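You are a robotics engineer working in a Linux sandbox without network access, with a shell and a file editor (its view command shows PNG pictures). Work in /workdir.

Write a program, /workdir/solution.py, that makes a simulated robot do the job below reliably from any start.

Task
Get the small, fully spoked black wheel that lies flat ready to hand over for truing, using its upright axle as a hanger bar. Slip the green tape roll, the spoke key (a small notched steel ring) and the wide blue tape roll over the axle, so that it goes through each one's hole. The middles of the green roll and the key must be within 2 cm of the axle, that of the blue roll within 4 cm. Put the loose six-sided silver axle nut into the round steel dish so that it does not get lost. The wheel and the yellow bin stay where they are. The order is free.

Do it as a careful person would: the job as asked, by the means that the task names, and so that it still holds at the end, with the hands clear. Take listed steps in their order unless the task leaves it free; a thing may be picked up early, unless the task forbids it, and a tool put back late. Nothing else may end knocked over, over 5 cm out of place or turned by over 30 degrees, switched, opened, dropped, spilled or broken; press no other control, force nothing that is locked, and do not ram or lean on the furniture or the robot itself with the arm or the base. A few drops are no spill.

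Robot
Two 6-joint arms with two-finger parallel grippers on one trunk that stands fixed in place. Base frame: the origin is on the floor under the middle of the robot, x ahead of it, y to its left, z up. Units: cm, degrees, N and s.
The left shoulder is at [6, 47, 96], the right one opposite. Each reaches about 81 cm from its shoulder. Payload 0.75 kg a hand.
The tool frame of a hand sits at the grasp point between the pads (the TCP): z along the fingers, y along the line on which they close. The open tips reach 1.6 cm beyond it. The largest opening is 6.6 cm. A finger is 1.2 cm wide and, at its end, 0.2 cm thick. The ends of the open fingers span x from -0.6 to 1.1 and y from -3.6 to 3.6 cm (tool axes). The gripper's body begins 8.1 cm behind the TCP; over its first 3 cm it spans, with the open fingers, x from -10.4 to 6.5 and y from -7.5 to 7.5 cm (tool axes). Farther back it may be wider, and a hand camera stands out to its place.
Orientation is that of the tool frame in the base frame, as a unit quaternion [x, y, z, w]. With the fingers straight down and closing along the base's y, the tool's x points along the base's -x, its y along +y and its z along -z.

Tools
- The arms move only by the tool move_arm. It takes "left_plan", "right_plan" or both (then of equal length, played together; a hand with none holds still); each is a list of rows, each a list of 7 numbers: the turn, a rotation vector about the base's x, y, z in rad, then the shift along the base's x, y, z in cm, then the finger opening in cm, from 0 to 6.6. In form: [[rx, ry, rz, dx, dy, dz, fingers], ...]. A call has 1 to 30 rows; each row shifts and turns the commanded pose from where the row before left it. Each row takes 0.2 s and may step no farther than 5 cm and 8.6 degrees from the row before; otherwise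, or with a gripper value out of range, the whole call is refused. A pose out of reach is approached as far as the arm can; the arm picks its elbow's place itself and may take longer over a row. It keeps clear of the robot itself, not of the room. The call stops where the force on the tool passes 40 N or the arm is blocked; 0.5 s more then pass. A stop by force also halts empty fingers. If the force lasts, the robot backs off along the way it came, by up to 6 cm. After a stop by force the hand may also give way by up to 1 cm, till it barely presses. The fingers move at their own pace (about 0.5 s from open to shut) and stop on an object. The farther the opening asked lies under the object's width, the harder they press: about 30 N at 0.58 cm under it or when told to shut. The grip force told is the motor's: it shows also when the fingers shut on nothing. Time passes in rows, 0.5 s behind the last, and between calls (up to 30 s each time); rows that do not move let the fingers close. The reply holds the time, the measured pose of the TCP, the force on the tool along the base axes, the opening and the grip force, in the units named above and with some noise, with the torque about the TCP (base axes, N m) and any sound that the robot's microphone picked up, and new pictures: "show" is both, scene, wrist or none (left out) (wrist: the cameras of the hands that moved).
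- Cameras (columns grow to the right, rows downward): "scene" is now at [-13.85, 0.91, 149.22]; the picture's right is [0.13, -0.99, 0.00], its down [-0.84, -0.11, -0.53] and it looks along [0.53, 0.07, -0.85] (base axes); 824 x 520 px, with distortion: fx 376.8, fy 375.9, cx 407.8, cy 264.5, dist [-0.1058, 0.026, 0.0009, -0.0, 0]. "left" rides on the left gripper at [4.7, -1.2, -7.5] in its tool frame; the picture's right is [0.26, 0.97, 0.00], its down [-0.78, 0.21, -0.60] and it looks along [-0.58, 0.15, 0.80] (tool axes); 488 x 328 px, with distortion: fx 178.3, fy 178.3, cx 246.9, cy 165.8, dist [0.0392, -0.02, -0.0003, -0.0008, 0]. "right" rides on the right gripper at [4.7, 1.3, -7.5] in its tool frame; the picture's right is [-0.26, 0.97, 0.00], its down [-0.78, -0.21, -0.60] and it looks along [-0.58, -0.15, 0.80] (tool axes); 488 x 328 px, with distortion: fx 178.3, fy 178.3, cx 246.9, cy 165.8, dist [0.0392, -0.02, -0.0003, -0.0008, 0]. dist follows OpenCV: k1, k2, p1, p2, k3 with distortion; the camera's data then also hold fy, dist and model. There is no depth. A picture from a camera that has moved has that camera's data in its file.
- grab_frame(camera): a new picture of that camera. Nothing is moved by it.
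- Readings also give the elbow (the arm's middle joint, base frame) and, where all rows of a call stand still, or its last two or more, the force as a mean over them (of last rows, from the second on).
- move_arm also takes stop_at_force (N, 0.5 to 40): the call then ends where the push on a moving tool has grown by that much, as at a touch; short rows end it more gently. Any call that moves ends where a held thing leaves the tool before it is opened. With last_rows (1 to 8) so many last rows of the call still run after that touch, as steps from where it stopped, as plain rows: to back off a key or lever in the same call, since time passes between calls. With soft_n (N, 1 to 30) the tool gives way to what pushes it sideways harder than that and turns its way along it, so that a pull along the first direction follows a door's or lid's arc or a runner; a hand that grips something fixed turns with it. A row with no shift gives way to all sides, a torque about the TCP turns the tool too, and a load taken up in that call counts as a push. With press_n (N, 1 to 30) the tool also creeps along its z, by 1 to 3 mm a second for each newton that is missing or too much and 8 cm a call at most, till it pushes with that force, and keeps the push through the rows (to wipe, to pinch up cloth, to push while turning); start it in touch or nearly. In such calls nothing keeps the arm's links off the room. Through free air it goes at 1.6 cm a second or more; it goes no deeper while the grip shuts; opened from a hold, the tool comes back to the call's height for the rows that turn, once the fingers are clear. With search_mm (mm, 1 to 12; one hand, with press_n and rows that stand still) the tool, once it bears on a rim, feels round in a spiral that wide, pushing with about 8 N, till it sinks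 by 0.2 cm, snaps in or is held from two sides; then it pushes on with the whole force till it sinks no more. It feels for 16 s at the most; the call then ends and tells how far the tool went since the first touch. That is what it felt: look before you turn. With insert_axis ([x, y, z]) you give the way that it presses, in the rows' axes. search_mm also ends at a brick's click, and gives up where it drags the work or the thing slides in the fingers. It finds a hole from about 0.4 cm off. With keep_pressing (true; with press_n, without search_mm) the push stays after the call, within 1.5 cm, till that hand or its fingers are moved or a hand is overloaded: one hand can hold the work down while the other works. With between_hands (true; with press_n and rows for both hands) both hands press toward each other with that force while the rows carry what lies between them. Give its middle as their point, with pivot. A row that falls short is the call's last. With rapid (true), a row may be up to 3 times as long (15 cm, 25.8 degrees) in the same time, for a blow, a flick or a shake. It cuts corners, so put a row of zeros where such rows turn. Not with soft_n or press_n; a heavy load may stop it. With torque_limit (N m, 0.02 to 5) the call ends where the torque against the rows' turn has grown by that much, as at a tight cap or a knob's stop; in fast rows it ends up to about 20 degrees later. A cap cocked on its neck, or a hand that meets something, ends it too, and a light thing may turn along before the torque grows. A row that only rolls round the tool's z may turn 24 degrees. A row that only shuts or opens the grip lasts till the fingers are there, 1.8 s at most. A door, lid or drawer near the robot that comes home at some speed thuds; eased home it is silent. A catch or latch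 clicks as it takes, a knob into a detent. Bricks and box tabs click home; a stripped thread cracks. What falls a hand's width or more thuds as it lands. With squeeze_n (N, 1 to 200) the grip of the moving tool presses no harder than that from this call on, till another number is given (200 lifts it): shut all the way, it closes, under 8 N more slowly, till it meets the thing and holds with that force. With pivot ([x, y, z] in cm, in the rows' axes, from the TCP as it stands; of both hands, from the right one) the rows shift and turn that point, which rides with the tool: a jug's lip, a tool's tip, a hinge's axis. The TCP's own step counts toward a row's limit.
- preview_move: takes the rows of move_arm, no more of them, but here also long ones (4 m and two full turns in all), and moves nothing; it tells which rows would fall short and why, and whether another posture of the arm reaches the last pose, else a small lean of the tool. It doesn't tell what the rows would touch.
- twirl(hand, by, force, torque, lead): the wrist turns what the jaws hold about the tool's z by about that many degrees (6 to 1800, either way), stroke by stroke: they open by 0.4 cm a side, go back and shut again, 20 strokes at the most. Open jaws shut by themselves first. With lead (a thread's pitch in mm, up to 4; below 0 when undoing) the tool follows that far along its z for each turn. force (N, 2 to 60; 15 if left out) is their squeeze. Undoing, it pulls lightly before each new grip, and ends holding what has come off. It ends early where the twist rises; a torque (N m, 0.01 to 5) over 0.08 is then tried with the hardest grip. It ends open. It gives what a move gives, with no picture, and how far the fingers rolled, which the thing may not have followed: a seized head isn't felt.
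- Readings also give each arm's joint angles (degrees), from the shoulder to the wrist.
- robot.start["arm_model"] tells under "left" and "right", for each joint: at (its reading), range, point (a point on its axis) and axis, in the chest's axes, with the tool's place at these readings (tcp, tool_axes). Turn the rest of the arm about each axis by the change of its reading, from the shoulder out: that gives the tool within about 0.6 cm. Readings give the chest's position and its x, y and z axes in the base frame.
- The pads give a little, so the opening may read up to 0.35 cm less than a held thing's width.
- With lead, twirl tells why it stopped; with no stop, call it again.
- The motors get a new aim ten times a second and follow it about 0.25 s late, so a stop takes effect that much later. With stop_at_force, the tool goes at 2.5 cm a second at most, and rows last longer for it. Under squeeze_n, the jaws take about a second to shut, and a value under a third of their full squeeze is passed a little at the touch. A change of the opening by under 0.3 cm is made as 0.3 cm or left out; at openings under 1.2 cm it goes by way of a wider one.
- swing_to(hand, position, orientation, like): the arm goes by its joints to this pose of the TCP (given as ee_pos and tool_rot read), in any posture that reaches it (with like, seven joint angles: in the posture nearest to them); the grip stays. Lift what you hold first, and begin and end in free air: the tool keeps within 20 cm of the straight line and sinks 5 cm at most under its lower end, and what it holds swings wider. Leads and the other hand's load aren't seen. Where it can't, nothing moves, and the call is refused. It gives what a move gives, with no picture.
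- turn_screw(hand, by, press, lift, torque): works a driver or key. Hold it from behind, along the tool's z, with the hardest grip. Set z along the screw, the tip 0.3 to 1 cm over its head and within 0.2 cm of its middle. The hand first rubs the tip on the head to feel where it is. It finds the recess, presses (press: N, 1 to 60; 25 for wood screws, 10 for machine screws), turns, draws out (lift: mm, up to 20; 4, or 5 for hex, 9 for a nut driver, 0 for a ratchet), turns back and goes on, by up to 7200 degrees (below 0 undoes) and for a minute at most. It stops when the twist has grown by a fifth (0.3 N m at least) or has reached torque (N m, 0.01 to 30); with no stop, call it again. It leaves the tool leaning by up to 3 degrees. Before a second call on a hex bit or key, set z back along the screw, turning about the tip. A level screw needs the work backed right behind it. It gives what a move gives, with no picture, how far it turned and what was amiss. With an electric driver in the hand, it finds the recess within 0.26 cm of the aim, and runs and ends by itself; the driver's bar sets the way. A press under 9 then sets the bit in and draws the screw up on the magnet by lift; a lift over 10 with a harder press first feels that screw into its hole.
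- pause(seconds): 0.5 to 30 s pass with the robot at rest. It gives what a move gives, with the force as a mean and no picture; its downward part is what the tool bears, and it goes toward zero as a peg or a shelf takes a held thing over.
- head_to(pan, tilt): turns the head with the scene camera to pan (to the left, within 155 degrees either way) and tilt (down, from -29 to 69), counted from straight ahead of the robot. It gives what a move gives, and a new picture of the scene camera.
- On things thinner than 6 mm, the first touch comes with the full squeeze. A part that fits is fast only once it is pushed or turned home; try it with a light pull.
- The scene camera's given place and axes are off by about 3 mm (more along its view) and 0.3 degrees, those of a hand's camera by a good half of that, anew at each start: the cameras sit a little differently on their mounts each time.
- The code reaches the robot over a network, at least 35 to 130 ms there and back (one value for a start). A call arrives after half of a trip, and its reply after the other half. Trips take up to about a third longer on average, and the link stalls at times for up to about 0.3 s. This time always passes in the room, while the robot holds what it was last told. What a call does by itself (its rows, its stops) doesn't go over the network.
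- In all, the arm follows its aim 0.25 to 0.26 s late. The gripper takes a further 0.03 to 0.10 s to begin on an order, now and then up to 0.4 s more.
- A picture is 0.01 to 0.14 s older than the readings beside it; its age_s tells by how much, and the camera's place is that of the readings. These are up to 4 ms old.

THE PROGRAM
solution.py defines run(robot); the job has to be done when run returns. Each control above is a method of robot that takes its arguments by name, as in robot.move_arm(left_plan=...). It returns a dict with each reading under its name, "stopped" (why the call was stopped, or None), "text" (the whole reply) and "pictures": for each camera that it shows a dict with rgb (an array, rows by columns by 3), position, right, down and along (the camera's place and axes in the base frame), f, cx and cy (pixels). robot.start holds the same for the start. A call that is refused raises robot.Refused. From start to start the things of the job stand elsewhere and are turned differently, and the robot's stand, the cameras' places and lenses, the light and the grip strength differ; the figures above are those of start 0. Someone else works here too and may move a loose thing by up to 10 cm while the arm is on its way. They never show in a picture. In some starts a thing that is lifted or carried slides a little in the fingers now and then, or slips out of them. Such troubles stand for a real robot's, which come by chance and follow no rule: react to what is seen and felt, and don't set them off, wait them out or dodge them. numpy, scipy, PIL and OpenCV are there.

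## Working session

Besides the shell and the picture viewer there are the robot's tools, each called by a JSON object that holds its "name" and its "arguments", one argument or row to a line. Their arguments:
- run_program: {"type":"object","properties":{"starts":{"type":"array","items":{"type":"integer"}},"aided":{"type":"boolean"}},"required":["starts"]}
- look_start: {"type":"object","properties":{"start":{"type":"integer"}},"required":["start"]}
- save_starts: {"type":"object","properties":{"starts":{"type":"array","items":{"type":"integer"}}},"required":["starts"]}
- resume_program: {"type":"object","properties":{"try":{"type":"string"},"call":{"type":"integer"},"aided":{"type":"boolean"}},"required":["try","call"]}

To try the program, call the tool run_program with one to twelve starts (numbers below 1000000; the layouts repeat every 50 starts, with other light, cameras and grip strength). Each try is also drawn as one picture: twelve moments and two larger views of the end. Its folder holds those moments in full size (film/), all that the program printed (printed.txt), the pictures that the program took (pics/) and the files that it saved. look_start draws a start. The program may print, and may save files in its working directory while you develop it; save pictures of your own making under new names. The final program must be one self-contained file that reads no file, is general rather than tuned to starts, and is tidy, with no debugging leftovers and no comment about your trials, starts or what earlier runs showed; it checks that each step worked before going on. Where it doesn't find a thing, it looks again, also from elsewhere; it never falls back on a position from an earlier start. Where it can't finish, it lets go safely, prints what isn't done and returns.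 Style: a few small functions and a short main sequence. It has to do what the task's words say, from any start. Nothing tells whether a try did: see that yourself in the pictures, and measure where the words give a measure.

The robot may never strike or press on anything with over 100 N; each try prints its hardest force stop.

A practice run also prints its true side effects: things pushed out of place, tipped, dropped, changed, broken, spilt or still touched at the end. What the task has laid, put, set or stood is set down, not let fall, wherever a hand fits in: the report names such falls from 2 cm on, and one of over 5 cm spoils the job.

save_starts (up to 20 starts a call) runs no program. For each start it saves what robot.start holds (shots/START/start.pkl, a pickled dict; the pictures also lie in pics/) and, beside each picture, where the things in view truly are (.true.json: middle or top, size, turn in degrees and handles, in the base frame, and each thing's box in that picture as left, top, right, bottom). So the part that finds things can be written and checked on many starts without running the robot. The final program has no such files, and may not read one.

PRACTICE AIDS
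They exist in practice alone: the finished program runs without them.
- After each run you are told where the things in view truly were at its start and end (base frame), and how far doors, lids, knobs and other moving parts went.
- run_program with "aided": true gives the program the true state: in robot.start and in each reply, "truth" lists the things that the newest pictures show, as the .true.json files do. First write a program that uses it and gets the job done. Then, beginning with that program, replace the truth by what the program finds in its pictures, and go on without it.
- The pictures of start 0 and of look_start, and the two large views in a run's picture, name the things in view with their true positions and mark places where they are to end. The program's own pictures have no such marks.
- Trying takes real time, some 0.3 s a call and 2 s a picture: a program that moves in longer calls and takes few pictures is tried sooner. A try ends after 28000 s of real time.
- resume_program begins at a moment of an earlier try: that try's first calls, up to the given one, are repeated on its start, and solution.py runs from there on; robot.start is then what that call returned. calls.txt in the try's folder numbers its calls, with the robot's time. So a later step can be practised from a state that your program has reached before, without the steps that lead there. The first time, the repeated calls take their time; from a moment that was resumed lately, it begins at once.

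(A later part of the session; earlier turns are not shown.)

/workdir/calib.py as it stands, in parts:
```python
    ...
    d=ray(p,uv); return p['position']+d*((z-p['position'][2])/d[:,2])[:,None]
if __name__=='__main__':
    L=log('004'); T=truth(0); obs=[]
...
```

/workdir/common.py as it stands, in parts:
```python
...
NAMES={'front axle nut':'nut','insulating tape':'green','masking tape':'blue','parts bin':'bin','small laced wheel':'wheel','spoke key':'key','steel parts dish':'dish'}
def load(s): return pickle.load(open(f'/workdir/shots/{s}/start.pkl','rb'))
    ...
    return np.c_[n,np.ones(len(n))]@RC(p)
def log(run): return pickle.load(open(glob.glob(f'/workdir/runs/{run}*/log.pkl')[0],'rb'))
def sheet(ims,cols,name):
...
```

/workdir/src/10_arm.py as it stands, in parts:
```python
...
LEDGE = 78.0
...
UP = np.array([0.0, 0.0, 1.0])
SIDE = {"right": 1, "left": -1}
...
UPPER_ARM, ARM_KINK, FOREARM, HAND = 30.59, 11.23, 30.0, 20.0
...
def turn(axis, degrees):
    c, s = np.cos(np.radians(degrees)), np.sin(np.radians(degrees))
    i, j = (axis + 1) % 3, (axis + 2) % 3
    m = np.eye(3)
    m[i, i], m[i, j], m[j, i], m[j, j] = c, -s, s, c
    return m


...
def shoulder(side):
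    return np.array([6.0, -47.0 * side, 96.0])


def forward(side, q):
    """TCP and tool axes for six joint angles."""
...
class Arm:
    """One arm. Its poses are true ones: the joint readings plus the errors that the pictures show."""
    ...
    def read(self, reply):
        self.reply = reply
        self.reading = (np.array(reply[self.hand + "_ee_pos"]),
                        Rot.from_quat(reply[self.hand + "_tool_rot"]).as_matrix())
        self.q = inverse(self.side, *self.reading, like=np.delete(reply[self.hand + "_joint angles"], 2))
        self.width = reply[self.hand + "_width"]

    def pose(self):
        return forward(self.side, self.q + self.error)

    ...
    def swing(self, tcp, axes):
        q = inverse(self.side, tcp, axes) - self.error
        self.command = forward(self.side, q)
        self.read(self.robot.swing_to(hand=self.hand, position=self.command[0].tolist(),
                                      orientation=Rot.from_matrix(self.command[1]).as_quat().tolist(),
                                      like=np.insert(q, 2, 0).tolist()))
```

```bash
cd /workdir
cat > src/20_view.py <<'E'


class View:
    """A picture together with its camera's place."""

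    def __init__(self, picture):
        self.rgb = np.asarray(picture["rgb"], np.float32)
        self.position = np.array(picture["position"], float)
        self.axes = np.array([picture["right"], picture["down"], picture["along"]], float)
        self.lens = np.array([[picture["f"], 0, picture["cx"]],
                              [0, picture.get("fy", picture["f"]), picture["cy"]], [0, 0, 1.0]])
        self.dist = np.array(picture.get("dist", np.zeros(5)), float)
        self.free = np.ones(self.rgb.shape[:2], np.float32)

    def ride_on(self, reading, width):
        """Tie a hand camera to its tool frame, and mask the fingers."""
        self.mount = reading[1].T @ (self.position - reading[0]), self.axes @ reading[1]
        for side in (-1, 1):
            outline = (finger_corners(width) * [1, side, 1] - self.mount[0]) @ self.mount[1].T
            outline = (outline / outline[:, 2:]) @ self.lens[:2].T
            cv2.fillConvexPoly(self.free, cv2.convexHull(outline.astype(np.int32)), 0)
        self.free = cv2.erode(self.free, np.ones((7, 7)))

    def put(self, pose):
        self.position, self.axes = pose[0] + pose[1] @ self.mount[0], self.mount[1] @ pose[1].T

    def pixels(self, points):
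        c = (points - self.position) @ self.axes.T
        x, y = (c[..., i] / np.maximum(c[..., 2], 1e-3) for i in (0, 1))
        rr = x * x + y * y
        k1, k2, p1, p2, k3 = self.dist
        bend = 1 + rr * (k1 + rr * (k2 + rr * k3))
        bent = np.stack([x * bend + 2 * p1 * x * y + p2 * (rr + 2 * x * x),
                         y * bend + 2 * p2 * x * y + p1 * (rr + 2 * y * y)], -1)
        return np.where(rr[..., None] < 3, bent * np.diag(self.lens)[:2] + self.lens[:2, 2], -50.0)

    def on_plane(self, pixels, z):
        rays = cv2.undistortPoints(np.reshape(pixels, (-1, 1, 2)).astype(float), self.lens, self.dist)[:, 0]
        rays = np.c_[rays, np.ones(len(rays))] @ self.axes
        return self.position + rays * (z - self.position[2]) / rays[:, 2:]

    def sample(self, points):
        """Colours at a two-dimensional array of points, and whether they are in the picture."""
        at = self.pixels(points).astype(np.float32)
        return (cv2.remap(self.rgb, at, None, cv2.INTER_CUBIC, borderMode=cv2.BORDER_REPLICATE).clip(1, 255),
                cv2.remap(self.free, at, None, cv2.INTER_LINEAR) > 0.99)

    def off_axle(self, points, wheel):
        """How far from the axle the line of sight to each point passes the wheel's plane."""
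        share = (WHEEL_Z - points[..., 2:]) / (self.position[2] - points[..., 2:])
        passing = np.linalg.norm((points + share * (self.position - points) - wheel)[..., :2], axis=-1)
        return np.where(self.position[2] > WHEEL_Z - 2, passing, 99.0)


def grid(middle, half_x, half_y, cell):
    x, y = np.meshgrid(np.arange(-round(half_x / cell), round(half_x / cell) + 1) * cell,
                       np.arange(-round(half_y / cell), round(half_y / cell) + 1) * cell, indexing="ij")
    return np.stack([x, y, 0 * x], -1) + middle


def blur(image, sigma, weight=None):
    if weight is None:
        return cv2.GaussianBlur(image.astype(np.float32), (0, 0), sigma)
    return blur(image * weight, sigma) / (blur(weight, sigma) + 1e-4)


def shade(rgb):
    return np.log(rgb.mean(-1) + 8)


def tint(rgb):
    """Red, green and blue against their mean, free of brightness."""
    logs = np.log(rgb + 12)
    return logs - logs.mean(-1, keepdims=True)


def disc(radius):
    return cv2.getStructuringElement(cv2.MORPH_ELLIPSE, (2 * radius + 1, 2 * radius + 1))


class Ledge:
    """The speckle of the concrete as the head camera sees it: a map that hand pictures are matched to."""

    CELL = 0.15

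    def __init__(self, view, wheel):
        points = grid([wheel[0], wheel[1], LEDGE], 24, 90, self.CELL)
        rgb, seen = view.sample(points)
        seen &= view.off_axle(points, wheel) > RIM + 2.5
        middle = slice(len(points) // 2 - 40, len(points) // 2 + 40)
        self.colour = np.median(rgb[middle][seen[middle]], 0)
        alike = (np.abs(tint(rgb) - tint(self.colour)).max(-1) < 0.06) & (shade(rgb) > shade(self.colour) - 0.35)
        rows = np.flatnonzero((alike & seen).sum(1) > 0.45 * seen.sum(1))
        rows = max(np.split(rows, np.flatnonzero(np.diff(rows) > 3) + 1), key=len)
        self.front, self.back = points[rows[[0, -1]], 0, 0]
        self.wheel, self.points = wheel, points
        self.speckle, self.known = self.speckle_of(view, points)

    def speckle_of(self, view, points):
        rgb, seen = view.sample(points)
        seen &= (points[..., 0] > self.front + 0.5) & (points[..., 0] < self.back - 0.5)
        seen &= view.off_axle(points, self.wheel) > RIM + 2.5
        if seen.sum() < 500:
            return np.zeros(seen.shape, np.float32), np.zeros(seen.shape, np.float32)
        light, colours = shade(rgb), tint(blur(rgb, 1.5))
        seen &= np.abs(colours - np.median(colours[seen], 0)).max(-1) < 0.07
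        filled = cv2.morphologyEx(blur(light, 1), cv2.MORPH_CLOSE, disc(3))
        steep = cv2.morphologyEx(filled, cv2.MORPH_GRADIENT, disc(2)) > 0.16
        seen &= ~steep & (np.abs(filled - np.median(filled[seen])) < 0.5)
        known = cv2.morphologyEx(cv2.erode(seen.astype(np.float32), disc(2)), cv2.MORPH_OPEN, disc(5))
        return np.clip(blur(light, 1.2, known) - blur(light, 5, known), -0.12, 0.04) * known, known

    def matches(self, view, slack):
        """Pixels of a hand picture and the points of the map that they show, if up to `slack` cm off."""
        half, reach = 20, int(slack / self.CELL)
        near = np.flatnonzero(np.abs(self.points[0, :, 1] - view.position[1]) < 36)
        part = np.s_[:, near[0]:near[-1] + 1]
        points = self.points[part]
        speckle, known = self.speckle_of(view, points)
        theirs, sure = (np.pad(a[part], reach) for a in (self.speckle, self.known))
        spots, scores = [], []
        for i in range(half, len(points) - half, half):
            for j in range(half, len(near) - half, half):
                own = np.s_[i - half:i + half + 1, j - half:j + half + 1]
                wide = np.s_[i - half:i + half + 1 + 2 * reach, j - half:j + half + 1 + 2 * reach]
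                if known[own].mean() > 0.3:
                    both, a, b, area = (cv2.matchTemplate(u[wide], v[own], cv2.TM_CCORR) for u, v in (
                        (theirs, speckle), (theirs ** 2, known), (sure, speckle ** 2), (sure, known)))
                    spots.append(points[own][known[own] > 0].mean(0))
                    scores.append(both / np.sqrt(np.abs(a * b) + 1e-4) * (area > 400))
        if not spots:
            return np.zeros((0, 2)), np.zeros((0, 3))
        votes = blur(sum(cv2.dilate(s, disc(3)).clip(0) ** 4 for s in scores), 2)
        window = np.hypot(*(np.indices(votes.shape).T - np.unravel_index(votes.argmax(), votes.shape)).T) < 8
        pairs = []
        for spot, score in zip(spots, scores):
            i, j = np.unravel_index((score * window).argmax(), score.shape)
            if score[i, j] > 0.45 and 0 < min(i, j) and max(i, j) < 2 * reach:
                shift = np.array([i + summit(score[i - 1:i + 2, j]), j + summit(score[i, j - 1:j + 2])]) - reach
                pairs.append((spot, spot + np.r_[shift * self.CELL, 0]))
        pairs = np.reshape(pairs, (-1, 2, 3))
        return view.pixels(pairs[:, 0]), pairs[:, 1]


def summit(three):
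    a, b, c = three
    return np.clip(0.5 * (a - c) / np.minimum(a - 2 * b + c, -1e-6), -0.5, 0.5)


def finger_corners(width):
    """Corners of the finger on the +y side, in the tool frame."""
    corners = np.array([[0.1, 0, 1.55], [1.2, 0, 1.55], [0.1, 0.3, 1.55], [1.2, 0.3, 1.55],
                        [-2.7, 0.7, -5.3], [2.7, 0.7, -5.3], [-2.7, 2.7, -5.3], [2.8, 2.7, -4.6],
                        [-2.0, 0.7, -7.0], [2.2, 0.7, -7.0], [-2.0, 3.1, -7.0], [2.2, 3.1, -7.0]])
    return corners + [0, width / 2, 0]


WHEEL_Z, RIM = 92.8, 20.95
E
cat > dev.py <<'E'
from common import *
np.set_printoptions(suppress=True,precision=2,linewidth=200)
for f in sorted(glob.glob('/workdir/src/*.py')): exec(compile(open(f).read(),f,'exec'))
DATA=sorted(glob.glob('/workdir/runs/00[67]_start*'))
def data(d):
    L=pickle.load(open(d+'/log.pkl','rb'))
    sc=[e for t,e in L if t=='scene'][0]; pics=[e for t,e in L if t=='pic']
    T={NAMES.get(t['name'],t['name']):np.array(t['centre']) for t in sc['truth']}
    for e in pics: e['T']={**T,**{NAMES.get(t['name'],t['name']):np.array(t['centre']) for t in e['truth']}}
    return sc,pics,T
def handview(e,err=0):
    v=View(e['pic']); v.ride_on(e['reading'],e['width']); v.put(forward(SIDE[e['hand']],e['q']+err)); return v
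E
cat > t_reg.py <<'E'
from dev import *
import sys,time
def register(ledge,v,side,q,e0,sig,slacks):
    e=e0.copy(); n=0; rms=0
    for slack in slacks:
        v.put(forward(side,q+e)); px,P=ledge.matches(v,slack)
        if len(P)<5: return e,len(P),9,0
        def res(x):
            v.put(forward(side,q+x)); return np.r_[((v.on_plane(px,LEDGE)-P)[:,:2]/0.06).ravel(),(x-e0)/sig]
        s=least_squares(res,e,loss='soft_l1',f_scale=1.5); s=least_squares(res,s.x,loss='cauchy',f_scale=2); e=s.x
        d=np.linalg.norm(s.fun[:-6].reshape(-1,2),axis=1)*.06
    return e,len(P),np.median(d),(d<.15).sum()
if __name__=='__main__':
  OUT={}
  for d in DATA:
    sc,pics,T=data(d); ledge=Ledge(View(sc['pic']),T['wheel']); print(d[-8:],'ledge',round(ledge.front-T['wheel'][0],1),round(ledge.back-T['wheel'][0],1))
    for k,e in enumerate(pics):
        v=handview(e); s=SIDE[e['hand']]; t=time.time()
        x,n,rms,g=register(ledge,v,s,e['q'],np.zeros(6),2.,(4.5,2,1,1))
        p0,R0=forward(s,e['q']); p1,R1=forward(s,e['q']+x); OUT[d,k]=(x,g)
        if len(sys.argv)>1 and d[-2:] in sys.argv: print('  ',e['hand'][0],e['tag'][:6].ljust(6),p0.round().astype(int),n,g,round(rms,2),'dq',x.round(1),'dp',p1-p0,'rot',np.degrees(Rot.from_matrix(R0.T@R1).as_rotvec()).round(1),round(time.time()-t,1))
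    print('   inliers',[OUT[d,k][1].item() if hasattr(OUT[d,k][1],'item') else 0 for k in range(len(pics))])
  pickle.dump(OUT,open('reg.pkl','wb'))
E
python3 t_reg.py 16 t9 30
```

```text
_start16 ledge -15.2 11.7
   r survey [ 42 -43  97] 80 73 0.03 dq [ 1.6 -0.5  0.7 -3.7 -0.7  0.4] dp [-0.78  0.26 -0.78] rot [ 0.9 -3.3 -2.6] 0.9
   r survey [ 43 -35  90] 37 34 0.04 dq [ 2.1 -1.2  1.6 -2.6 -1.9 -1. ] dp [-1.11  0.58 -0.43] rot [ 0.1 -2.1 -4.5] 0.7
   r maskin [ 45 -53  90] 84 73 0.05 dq [ 1.4 -0.6  1.1 -3.4 -0.7 -0. ] dp [-0.92  0.61 -0.7 ] rot [ 1.9 -3.  -2.5] 0.7
   r maskin [ 45 -54  84] 54 48 0.05 dq [ 1.5 -0.6  1.  -3.2 -0.7 -0.2] dp [-0.95  0.81 -0.55] rot [ 2.2 -2.6 -3. ] 0.5
   r insula [ 41 -32  90] 38 33 0.04 dq [ 2.6 -1.   1.3 -3.2 -2.1 -0.3] dp [-1.09  0.64 -0.5 ] rot [ 0.  -2.3 -4.7] 0.6
   r insula [ 41 -32  84] 25 22 0.04 dq [ 2.4 -0.3  0.7 -2.8 -1.6 -0.4] dp [-1.09  0.8  -0.53] rot [ 1.1 -2.2 -4.5] 0.6
   r spoke  [ 46 -43  90] 55 49 0.04 dq [ 1.7 -0.5  0.8 -3.6 -0.9  0.4] dp [-0.9   0.55 -0.65] rot [ 1.2 -3.  -3.1] 0.7
   r spoke  [ 46 -43  84] 44 36 0.04 dq [ 1.7 -0.5  0.8 -3.3 -0.8  0. ] dp [-1.01  0.73 -0.53] rot [ 1.7 -2.5 -3.4] 0.6
   r wheel  [ 42 -15 108] 31 28 0.04 dq [ 2.   0.4 -0.2 -4.8 -0.8  1.3] dp [-0.19  0.34 -0.72] rot [-1.7 -2.6 -3. ] 0.4
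   r wheel  [ 44  -8 105] 0 0 9 dq [0. 0. 0. 0. 0. 0.] dp [0. 0. 0.] rot [0. 0. 0.] 0.0
   r wheel  [ 45  -5 104] 0 0 9 dq [0. 0. 0. 0. 0. 0.] dp [0. 0. 0.] rot [0. 0. 0.] 0.0
   r wheel  [ 45  -5 105] 0 0 9 dq [0. 0. 0. 0. 0. 0.] dp [0. 0. 0.] rot [0. 0. 0.] 0.0
   l survey [42 33 97] 62 61 0.03 dq [-3.2  2.  -2.3  5.8  4.7 -2. ] dp [0.96 0.19 1.04] rot [-2.8  4.1 -4. ] 0.8
   l survey [43 25 90] 35 33 0.04 dq [-4.2  3.1 -4.   4.   7.3  0.4] dp [1.71 0.43 0.55] rot [-4.2  2.9 -6.5] 0.6
   l front  [41 21 90] 36 34 0.03 dq [-3.4  1.6 -2.6  4.4  5.5 -0.6] dp [1.28 0.21 0.7 ] rot [-3.1  2.2 -5.5] 0.6
   l front  [41 21 86] 28 26 0.03 dq [-3.4  1.1 -2.2  2.9  5.1  0.9] dp [1.54 0.21 0.88] rot [-2.1  3.1 -5.7] 0.6
   l steel  [41 38 90] 67 61 0.04 dq [-2.9  1.9 -2.3  5.5  4.6 -1.7] dp [1.39 0.26 1.14] rot [-1.1  5.3 -4.1] 0.8
   l steel  [41 38 86] 60 53 0.03 dq [-2.6  1.7 -2.7  4.1  4.5  0. ] dp [1.74 0.28 1.2 ] rot [-0.4  5.  -4.4] 0.6
   l wheel  [ 42   5 108] 18 16 0.04 dq [-3.8  0.3 -1.4  7.3  4.4 -2.7] dp [0.64 1.23 0.89] rot [-4.4  1.2 -4. ] 0.4
   inliers [73, 34, 73, 48, 33, 22, 49, 36, 28, 0, 0, 0, 61, 33, 34, 26, 61, 53, 16]
6_start2 ledge -14.7 12.0
   inliers [58, 22, 47, 36, 24, 20, 15, 7, 0, 0, 0, 0, 65, 44, 82, 70, 75, 64, 27]
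_start17 ledge -15.3 11.4
   inliers [59, 16, 40, 34, 13, 5, 12, 6, 12, 0, 0, 0, 85, 57, 57, 54, 82, 59, 33]
_start24 ledge -14.8 11.7
   inliers [64, 35, 81, 49, 56, 44, 34, 12, 6, 0, 0, 0, 72, 30, 22, 14, 21, 11, 23]
7_start3 ledge -14.8 12.1
   inliers [71, 28, 72, 46, 57, 40, 26, 18, 27, 0, 0, 0, 61, 36, 42, 27, 73, 57, 18]
_start30 ledge -14.7 12.3
   r survey [ 47 -43  97] 78 69 0.06 dq [ 0.8 -2.2  2.2 -0.2 -3.1  0.5] dp [-0.31  0.16  0.21] rot [-2.6 -0.3 -0.2] 0.9
   r survey [ 48 -35  90] 37 33 0.06 dq [ 0.9 -1.3  1.  -0.7 -2.2  1.6] dp [-0.11  0.12  0.3 ] rot [-1.8 -0.5  0.2] 0.7
   r maskin [ 49 -43  90] 56 54 0.07 dq [ 1.  -2.1  2.4 -0.  -3.4  0.2] dp [-0.35  0.18  0.17] rot [-2.4 -0.9 -0.4] 0.8
   r maskin [ 49 -43  84] 44 40 0.06 dq [ 1.1 -2.1  2.6  0.6 -3.6 -0.4] dp [-0.45  0.17  0.14] rot [-2.3 -1.3 -0.5] 0.6
   r insula [ 35 -26  90] 8 8 0.04 dq [-0.4 -0.8  0.2  0.3  0.   0.2] dp [ 0.13 -0.18  0.42] rot [-0.5  0.6  0.6] 0.4
   r insula [ 35 -26  84] 5 4 0.08 dq [ 0.8 -1.4  1.3  0.3 -1.6  0.3] dp [-0.59 -0.28  0.09] rot [-0.9 -0.8 -0.1] 0.3
   r spoke  [ 51 -32  90] 25 24 0.05 dq [ 0.7 -1.4  1.1 -0.1 -2.3  1.1] dp [0.   0.05 0.47] rot [-2.   0.   0.4] 0.5
   r spoke  [ 52 -32  84] 14 14 0.04 dq [ 0.3 -1.   1.   1.  -1.2  0.1] dp [-0.09  0.07  0.41] rot [-1.1  0.4  0.7] 0.5
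   r wheel  [ 47 -15 108] 10 10 0.03 dq [ 0.3  0.2 -0.4 -0.4 -1.8  1.2] dp [0.56 0.31 0.34] rot [-1.5  1.   0.7] 0.3
   r wheel  [ 49  -8 105] 0 0 9 dq [0. 0. 0. 0. 0. 0.] dp [0. 0. 0.] rot [0. 0. 0.] 0.0
   r wheel  [ 50  -5 104] 0 0 9 dq [0. 0. 0. 0. 0. 0.] dp [0. 0. 0.] rot [0. 0. 0.] 0.0
   r wheel  [ 50  -5 105] 0 0 9 dq [0. 0. 0. 0. 0. 0.] dp [0. 0. 0.] rot [0. 0. 0.] 0.0
   l survey [47 33 97] 106 102 0.04 dq [-3.7  0.3 -1.7  1.8  3.4 -3.5] dp [0.75 1.78 1.  ] rot [-0.3  1.7  0.2] 0.9
   l survey [48 25 90] 66 62 0.04 dq [-3.3 -0.3 -0.8  1.1  3.  -2.6] dp [0.86 1.75 0.8 ] rot [-0.2  1.2 -0.3] 0.8
   l front  [55 33 90] 88 88 0.06 dq [-3.2  0.3 -1.7  1.6  2.9 -3. ] dp [0.87 1.97 0.94] rot [0.1 1.9 0.3] 0.9
   l front  [55 33 86] 76 75 0.05 dq [-3.1  0.4 -2.   0.6  2.9 -2. ] dp [0.99 1.97 0.85] rot [0.2 1.5 0.1] 0.8
   l steel  [46 60 90] 83 77 0.04 dq [-2.6  2.4 -5.3  0.8  3.6 -1.3] dp [0.91 2.42 1.01] rot [1.  1.9 0.9] 0.7
   l steel  [46 60 86] 64 63 0.05 dq [-2.7  2.2 -5.1  0.6  3.5 -1.2] dp [0.91 2.48 0.89] rot [1.2 1.9 0.8] 0.6
   l wheel  [ 47   5 108] 39 39 0.02 dq [-2.2 -2.7  2.3  3.4  0.5 -4.4] dp [-0.06  1.59  1.37] rot [-1.   1.8  1.1] 0.4
   inliers [69, 33, 54, 40, 8, 4, 24, 14, 10, 0, 0, 0, 102, 62, 88, 75, 77, 63, 39]
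_start36 ledge -14.7 12.1
   inliers [70, 32, 70, 51, 39, 38, 28, 16, 22, 0, 0, 0, 72, 30, 32, 27, 20, 10, 18]
7_start7 ledge -14.4 12.8
   inliers [65, 23, 26, 28, 10, 9, 18, 0, 8, 0, 0, 0, 84, 46, 90, 74, 68, 57, 28]
_start71 ledge -14.7 12.3
   inliers [77, 42, 38, 23, 26, 17, 29, 21, 25, 0, 0, 0, 93, 64, 69, 57, 73, 45, 32]
7_start9 ledge -15.3 11.7
   r survey [ 42 -48  97] 62 51 0.05 dq [ 0.8  0.8 -1.1  0.5  1.7  3.3] dp [0.19 0.73 0.28] rot [1.8 0.8 2.8] 0.8
   r survey [ 43 -40  90] 29 28 0.04 dq [ 1.2 -0.  -0.9 -0.2  1.2  3.6] dp [0.03 0.96 0.49] rot [1.4 0.5 2. ] 0.6
   r maskin [ 43 -50  90] 55 46 0.07 dq [ 0.6  0.  -0.2  1.2  1.4  2.3] dp [0.07 0.8  0.4 ] rot [1.1 1.5 2.4] 0.7
   r maskin [ 43 -50  84] 39 33 0.05 dq [ 0.7 -0.1 -0.3  0.9  1.5  2.8] dp [0.22 0.84 0.52] rot [1.  1.5 2.5] 0.5
   r insula [ 30 -32  90] 4 0 9 dq [ 0.9  1.2 -0.4  2.   0.4  0.8] dp [-0.02  0.71 -0.09] rot [1.3 0.5 2.1] 0.2
   r insula [ 30 -32  84] 3 0 9 dq [0. 0. 0. 0. 0. 0.] dp [0. 0. 0.] rot [0. 0. 0.] 0.1
   r spoke  [ 43 -37  90] 30 28 0.04 dq [ 0.7  0.  -0.4  0.6  1.2  2.6] dp [-0.09  0.8   0.37] rot [1.2 0.9 2.2] 0.5
   r spoke  [ 43 -37  84] 18 17 0.04 dq [ 1.3 -0.7  0.2  1.5  0.3  1.4] dp [-0.04  0.99  0.55] rot [0.3 1.1 1.3] 0.5
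   r wheel  [ 42 -20 108] 16 16 0.04 dq [ 1.5 -0.2  0.7 -0.8 -0.2  2.7] dp [-0.82  0.66 -0.43] rot [ 0.7 -0.8  1.4] 0.3
   r wheel  [ 44 -13 105] 0 0 9 dq [0. 0. 0. 0. 0. 0.] dp [0. 0. 0.] rot [0. 0. 0.] 0.0
   r wheel  [ 45 -10 104] 0 0 9 dq [0. 0. 0. 0. 0. 0.] dp [0. 0. 0.] rot [0. 0. 0.] 0.0
   r wheel  [ 45 -10 105] 0 0 9 dq [0. 0. 0. 0. 0. 0.] dp [0. 0. 0.] rot [0. 0. 0.] 0.0
   l survey [42 28 97] 97 92 0.03 dq [-0.7 -0.2 -0.1 -0.7  1.2 -1.6] dp [-0.12  0.44  0.05] rot [-0.3 -0.5  1.7] 0.9
   l survey [43 20 90] 67 64 0.03 dq [-0.5 -0.2 -0.1 -1.2  1.1 -1.1] dp [-0.12  0.29 -0.01] rot [-0.6 -0.5  1.8] 0.7
   l front  [44 31 90] 96 93 0.03 dq [-0.6 -0.2 -0.  -1.2  0.9 -1.3] dp [-0.19  0.41 -0.01] rot [-0.5 -0.5  1.9] 0.7
   l front  [45 32 86] 90 88 0.03 dq [-0.6 -0.1 -0.2 -2.   1.  -0.6] dp [-0.16  0.37  0.02] rot [-0.7 -0.5  1.9] 0.7
   l steel  [42 53 90] 77 70 0.04 dq [-0.8  0.4 -1.  -1.7  1.2 -0.9] dp [-0.22  0.64 -0.01] rot [-0.9 -0.8  1.5] 0.7
   l steel  [42 52 86] 62 56 0.04 dq [-0.6  0.3 -1.1 -2.2  1.1 -0.3] dp [-0.18  0.56  0.04] rot [-0.9 -0.9  1.6] 0.5
   l wheel  [ 42   0 108] 34 34 0.02 dq [ 0.1 -0.4  0.4 -0.8  0.2 -1. ] dp [-0.12  0.21  0.06] rot [ 0.4 -0.4  1.6] 0.4
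   inliers [51, 28, 46, 33, 0, 0, 28, 17, 16, 0, 0, 0, 92, 64, 93, 88, 70, 56, 34]
```

```bash
cd /workdir
cat > t_joint.py <<'E'
from dev import *
REG=pickle.load(open('reg.pkl','rb'))
if not os.path.exists('obs.pkl'):
  OBS={}
  for d in DATA:
    sc,pics,T=data(d); sv=View(sc['pic']); ledge=Ledge(sv,T['wheel']); O=[]
    for k,e in enumerate(pics):
        x,g=REG[d,k]
        if g<12: continue
        v=handview(e,x); px,P=ledge.matches(v,1); ok=np.linalg.norm((v.on_plane(px,78)-P)[:,:2],axis=1)<.15
        n=cv2.undistortPoints(px[ok][:,None],v.lens,v.dist)[:,0]
        O.append(dict(k=k,s=SIDE[e['hand']],q=e['q'],way=e['way'],rays=np.c_[n,np.ones(len(n))]@v.mount[1],c=v.mount[0],P=P[ok],tag=e['tag']))
    OBS[d]=(O,sv.position)
  pickle.dump(OBS,open('obs.pkl','wb'))
OBS=pickle.load(open('obs.pkl','rb'))
def loads(s,q):
    p,R=forward(s,q); sh=shoulder(s); a=turn(2,s*q[0]); el=sh+UPPER_ARM*(a@turn(1,q[1]+ARM_KINK))[:,2]; w=p-20*R[:,2]; cm=p-11*R[:,2]
    f=a@turn(1,q[1]+q[2]-90); ax5=(f@turn(0,s*q[3]))[:,1]; tq=lambda pt,o,ax:np.cross(pt-o,-UP)@ax
    return np.array([0,(tq(el,sh,a[:,1])*1.2+tq(w,sh,a[:,1])*.6+tq(cm,sh,a[:,1]))/100,(tq(w,el,a[:,1])*.6+tq(cm,el,a[:,1]))/50,tq(cm,w,s*f[:,0])/9,tq(cm,w,ax5)/9,0])
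for d in DATA:
  O,sp=OBS[d]; out=d[-8:]
  for o in O: o['load']=loads(o['s'],o['q'])
  for mode in ('q','q+map','q+map+mount','+sag','+back','+sag+back'):
    def res(X,ret=False):
        r=[]; Rm=Rot.from_rotvec(np.radians(X[3:6])).as_matrix()
        for o in O:
            x=X[6:36] if o['s']>0 else X[36:66]
            q=o['q']+x[:6]+x[12:18]*o['load']+x[18:24]*o['way']; p,R=forward(o['s'],q)
            c=p+R@(o['c']+x[6:9]); D=o['rays']@(R@Rot.from_rotvec(np.radians(x[9:12])).as_matrix()).T; A=c+D*(78-c[2])/D[:,2:]
            c2=sp+X[:3]; D=(o['P']-sp)@Rm.T; B=c2+D*(78-c2[2])/D[:,2:]
            r.append((A-B)[:,:2].ravel())
        if ret: return r
        return np.r_[np.concatenate(r)/.05,X/sig]
    t=1e-4; arm=np.r_[[2.5]*6,[.17 if 'mount' in mode or mode[0]=='+' else t]*6,[1 if 'sag' in mode else t]*6,[.3 if 'back' in mode else t]*6,[t]*6]
    sig=np.r_[[.3 if mode!='q' else t]*6,arm,arm]; free=sig>2*t
    def f(y): X=np.zeros(66); X[free]=y; return res(X)
    s=least_squares(f,np.zeros(free.sum()),method='lm'); X=np.zeros(66); X[free]=s.x
    out+=f" {mode}:{np.sqrt(np.mean(np.concatenate(res(X,True))**2))*10:.2f}"
  print(out); print('    map',X[:6],'sag',X[18:24],X[48:54],'back',X[24:30],X[54:60])
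E
python3 t_joint.py
```

```text
_start16 q:0.94 q+map:0.51 q+map+mount:0.42 +sag:0.40 +back:0.41 +sag+back:0.38
    map [-0.21 -0.63  0.02  0.    0.21  0.41] sag [ 0.   -0.41  0.16  0.26 -0.36  0.  ] [ 0.   -1.42 -0.79  0.61  0.31  0.  ] back [-0.01  0.04 -0.03 -0.03 -0.03  0.07] [-0.06  0.07 -0.01 -0.01 -0.02 -0.04]
6_start2 q:1.69 q+map:0.48 q+map+mount:0.41 +sag:0.40 +back:0.39 +sag+back:0.39
    map [-0.05 -0.25 -0.31 -0.27 -0.   -0.06] sag [ 0.   -0.12  0.    0.47  0.16  0.  ] [ 0.    0.13 -0.2   0.2   0.18  0.  ] back [-0.01 -0.01 -0.05 -0.01 -0.03 -0.05] [-0.03 -0.03 -0.01  0.01 -0.01 -0.01]
_start17 q:1.65 q+map:0.59 q+map+mount:0.38 +sag:0.36 +back:0.34 +sag+back:0.33
    map [-0.76 -0.2   0.26  0.03 -0.17 -0.14] sag [ 0.   -1.55  0.04 -0.03 -0.04  0.  ] [ 0.   -0.06  0.35 -0.01 -0.25  0.  ] back [ 0.01  0.09 -0.   -0.02  0.03 -0.  ] [0.   0.   0.01 0.   0.01 0.16]
_start24 q:1.81 q+map:0.55 q+map+mount:0.41 +sag:0.40 +back:0.40 +sag+back:0.39
    map [-0.06 -0.05  0.71 -0.26  0.04  0.2 ] sag [ 0.   -0.07 -0.14  0.49 -0.04  0.  ] [ 0.    0.32  0.07 -0.23 -0.61  0.  ] back [ 0.    0.01  0.02 -0.01  0.01  0.02] [ 0.   -0.    0.01 -0.02  0.08  0.06]
7_start3 q:1.14 q+map:0.49 q+map+mount:0.42 +sag:0.40 +back:0.40 +sag+back:0.38
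    map [-0.2   0.34  0.35  0.24 -0.07 -0.25] sag [ 0.   -0.95  0.1   0.39 -0.1   0.  ] [0.   0.23 0.01 0.69 0.15 0.  ] back [ 0.03  0.04 -0.02  0.01  0.    0.  ] [-0.05  0.   -0.   -0.02 -0.02 -0.04]
_start30 q:3.70 q+map:0.40 q+map+mount:0.36 +sag:0.36 +back:0.35 +sag+back:0.34
    map [ 0.66 -0.5  -0.34 -0.42  0.31  0.32] sag [ 0.   -0.04 -0.58  0.35 -0.06  0.  ] [ 0.    0.27 -0.24  0.16 -0.07  0.  ] back [ 0.06 -0.01  0.    0.01  0.02  0.06] [-0.01 -0.01  0.    0.    0.    0.  ]
_start36 q:1.33 q+map:0.46 q+map+mount:0.43 +sag:0.41 +back:0.43 +sag+back:0.40
    map [ 0.03  0.2   0.18  0.03  0.21 -0.6 ] sag [ 0.   -0.31 -0.22 -0.03 -0.23  0.  ] [ 0.    1.39  1.17 -0.92  0.36  0.  ] back [-0.02  0.02  0.   -0.01  0.01 -0.05] [ 0.02 -0.01  0.06  0.11  0.09 -0.  ]
7_start7 q:1.31 q+map:0.44 q+map+mount:0.34 +sag:0.33 +back:0.33 +sag+back:0.32
    map [ 0.47  0.16 -0.32 -0.03  0.39  0.02] sag [ 0.   -0.71  0.44 -0.03 -0.51  0.  ] [ 0.    0.01  0.43  0.4  -0.28  0.  ] back [-0.05  0.05  0.03  0.14  0.01  0.18] [-0.02  0.   -0.01  0.   -0.01 -0.01]
_start71 q:1.37 q+map:0.61 q+map+mount:0.55 +sag:0.44 +back:0.49 +sag+back:0.40
    map [-0.45 -0.21  0.26 -0.23  0.1  -0.36] sag [ 0.    0.51 -0.07  0.09 -0.11  0.  ] [ 0.   -0.37  2.03  0.07 -0.51  0.  ] back [-0.01  0.    0.    0.02  0.   -0.05] [ 0.04  0.06 -0.02  0.02 -0.    0.08]
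7_start9 q:1.66 q+map:0.50 q+map+mount:0.40 +sag:0.39 +back:0.38 +sag+back:0.38
    map [ 0.08  0.06 -0.23 -0.25  0.08 -0.41] sag [ 0.   -1.   -0.01  0.04 -0.32  0.  ] [ 0.    0.42  0.24 -0.07  0.06  0.  ] back [-0.01  0.01 -0.01 -0.01 -0.02 -0.07] [ 0.   -0.02 -0.01  0.01 -0.01  0.04]
```

```bash
cd /workdir
cat > t_fing.py <<'E'
from dev import *
# silhouette edges of the +y finger: (start, end, direction out of the finger)
E0=np.array([[[.3,0,1.5],[1.05,0,1.5],[0,-.7,.7]],[[.05,.03,1.25],[-.55,.2,-.3],[-.5,-.85,0]],[[1.25,.2,1.3],[1.6,.8,-.2],[.5,.6,.6]]])
obs=[]
for d in DATA:
    sc,pics,T=data(d)
    for h in SIDE:
        O=[]
        for e in [e for e in pics if e['hand']==h and e['tag']!='wheel']:
            v=handview(e); v.put((np.zeros(3),np.eye(3)))
            for side in(-1,1):
                for k,(a,b,n) in enumerate(E0):
                    P=(a+np.linspace(0,1,8)[:,None]*(b-a)+[0,e['width']/2,0])*[1,side,1]
                    px=v.pixels(P); t=px[-1]-px[0]; t/=np.linalg.norm(t); nn=np.array([t[1],-t[0]])
                    inside=v.pixels((np.array([.5,.45+e['width']/2,-.3]))*[1,side,1])
                    if (inside-px[4])@nn>0: nn=-nn
                    s=np.arange(-10,10.01,.25); S=px[:,None]+s[:,None]*nn
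                    I=map_coordinates(v.rgb.mean(2),[S[...,1],S[...,0]],order=3); g=cv2.GaussianBlur(np.gradient(I,axis=1),(0,0),2,sigmaY=.01)
                    for i in range(8):
                        j=g[i,1:-1].argmax()+1
                        if g[i,j]>2: O.append((side,k,e['width'],*(px[i]+nn*(s[j]+.25*summit(g[i,j-1:j+2])))))
        O=np.array(O); n=cv2.undistortPoints(np.ascontiguousarray(O[:,None,3:]),v.lens,v.dist)[:,0]
        obs.append((d,h,O,np.c_[n,np.ones(len(n))]@v.axes,v.position))
def res(X):
    A=E0[:,:2]+X[:18].reshape(3,2,3); out=[]
    for i,(d,h,O,D,c) in enumerate(obs):
        m=np.c_[np.ones(len(O)),O[:,0],np.ones(len(O))]; off=np.c_[0*O[:,2],O[:,2]/2,0*O[:,2]]
        a=(A[O[:,1].astype(int),0]+off)*m; b=(A[O[:,1].astype(int),1]+off)*m; n=np.cross(D,b-a); n/=np.linalg.norm(n,axis=1)[:,None]
        out.append(((a-c-X[18+3*i:21+3*i])*n).sum(1)/.03)
    return np.r_[np.concatenate(out),X[:18]/.3,X[18:]/.17]
s=least_squares(res,np.zeros(18+3*len(obs)),loss='soft_l1'); s=least_squares(res,s.x,loss='cauchy',f_scale=1.5)
print(np.median(abs(s.fun))*.03,(abs(s.fun)>3).mean()); print((E0[:,:2]+s.x[:18].reshape(3,2,3)).round(3).tolist()); m=s.x[18:].reshape(-1,3); print(m.T); print(m.std(0),m.mean(0)); print(np.unique(np.concatenate([o[2][:,2] for o in obs])))
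E
python3 t_fing.py
```

```text
6.676932947435876e-05 0.0036569148936170214
[[[0.616, 0.033, 1.585], [0.694, -0.031, 1.41]], [[-0.023, 0.312, 1.116], [0.63, -0.19, -0.086]], [[1.141, 0.376, 1.187], [1.662, -0.165, -0.097]]]
[[-0.05  0.09 -0.09  0.06 -0.03  0.09 -0.08  0.13 -0.06  0.09 -0.05  0.07 -0.07 -0.03 -0.02 -0.05 -0.07  0.05 -0.03  0.1 ]
 [-1.22  1.28 -1.27  1.34 -1.16  1.2  -1.22  1.29 -1.16  1.22 -1.17  1.29 -1.31  1.35 -1.24  1.18 -1.29  1.34 -1.19  1.21]
 [-0.03  0.04 -0.01 -0.02 -0.    0.05 -0.04  0.04 -0.01  0.04 -0.01  0.04 -0.02 -0.06  0.03 -0.08 -0.02 -0.   -0.    0.03]]
[0.07 1.25 0.03] [ 0.    0.02 -0.  ]
[6.59 6.6  6.61]
```

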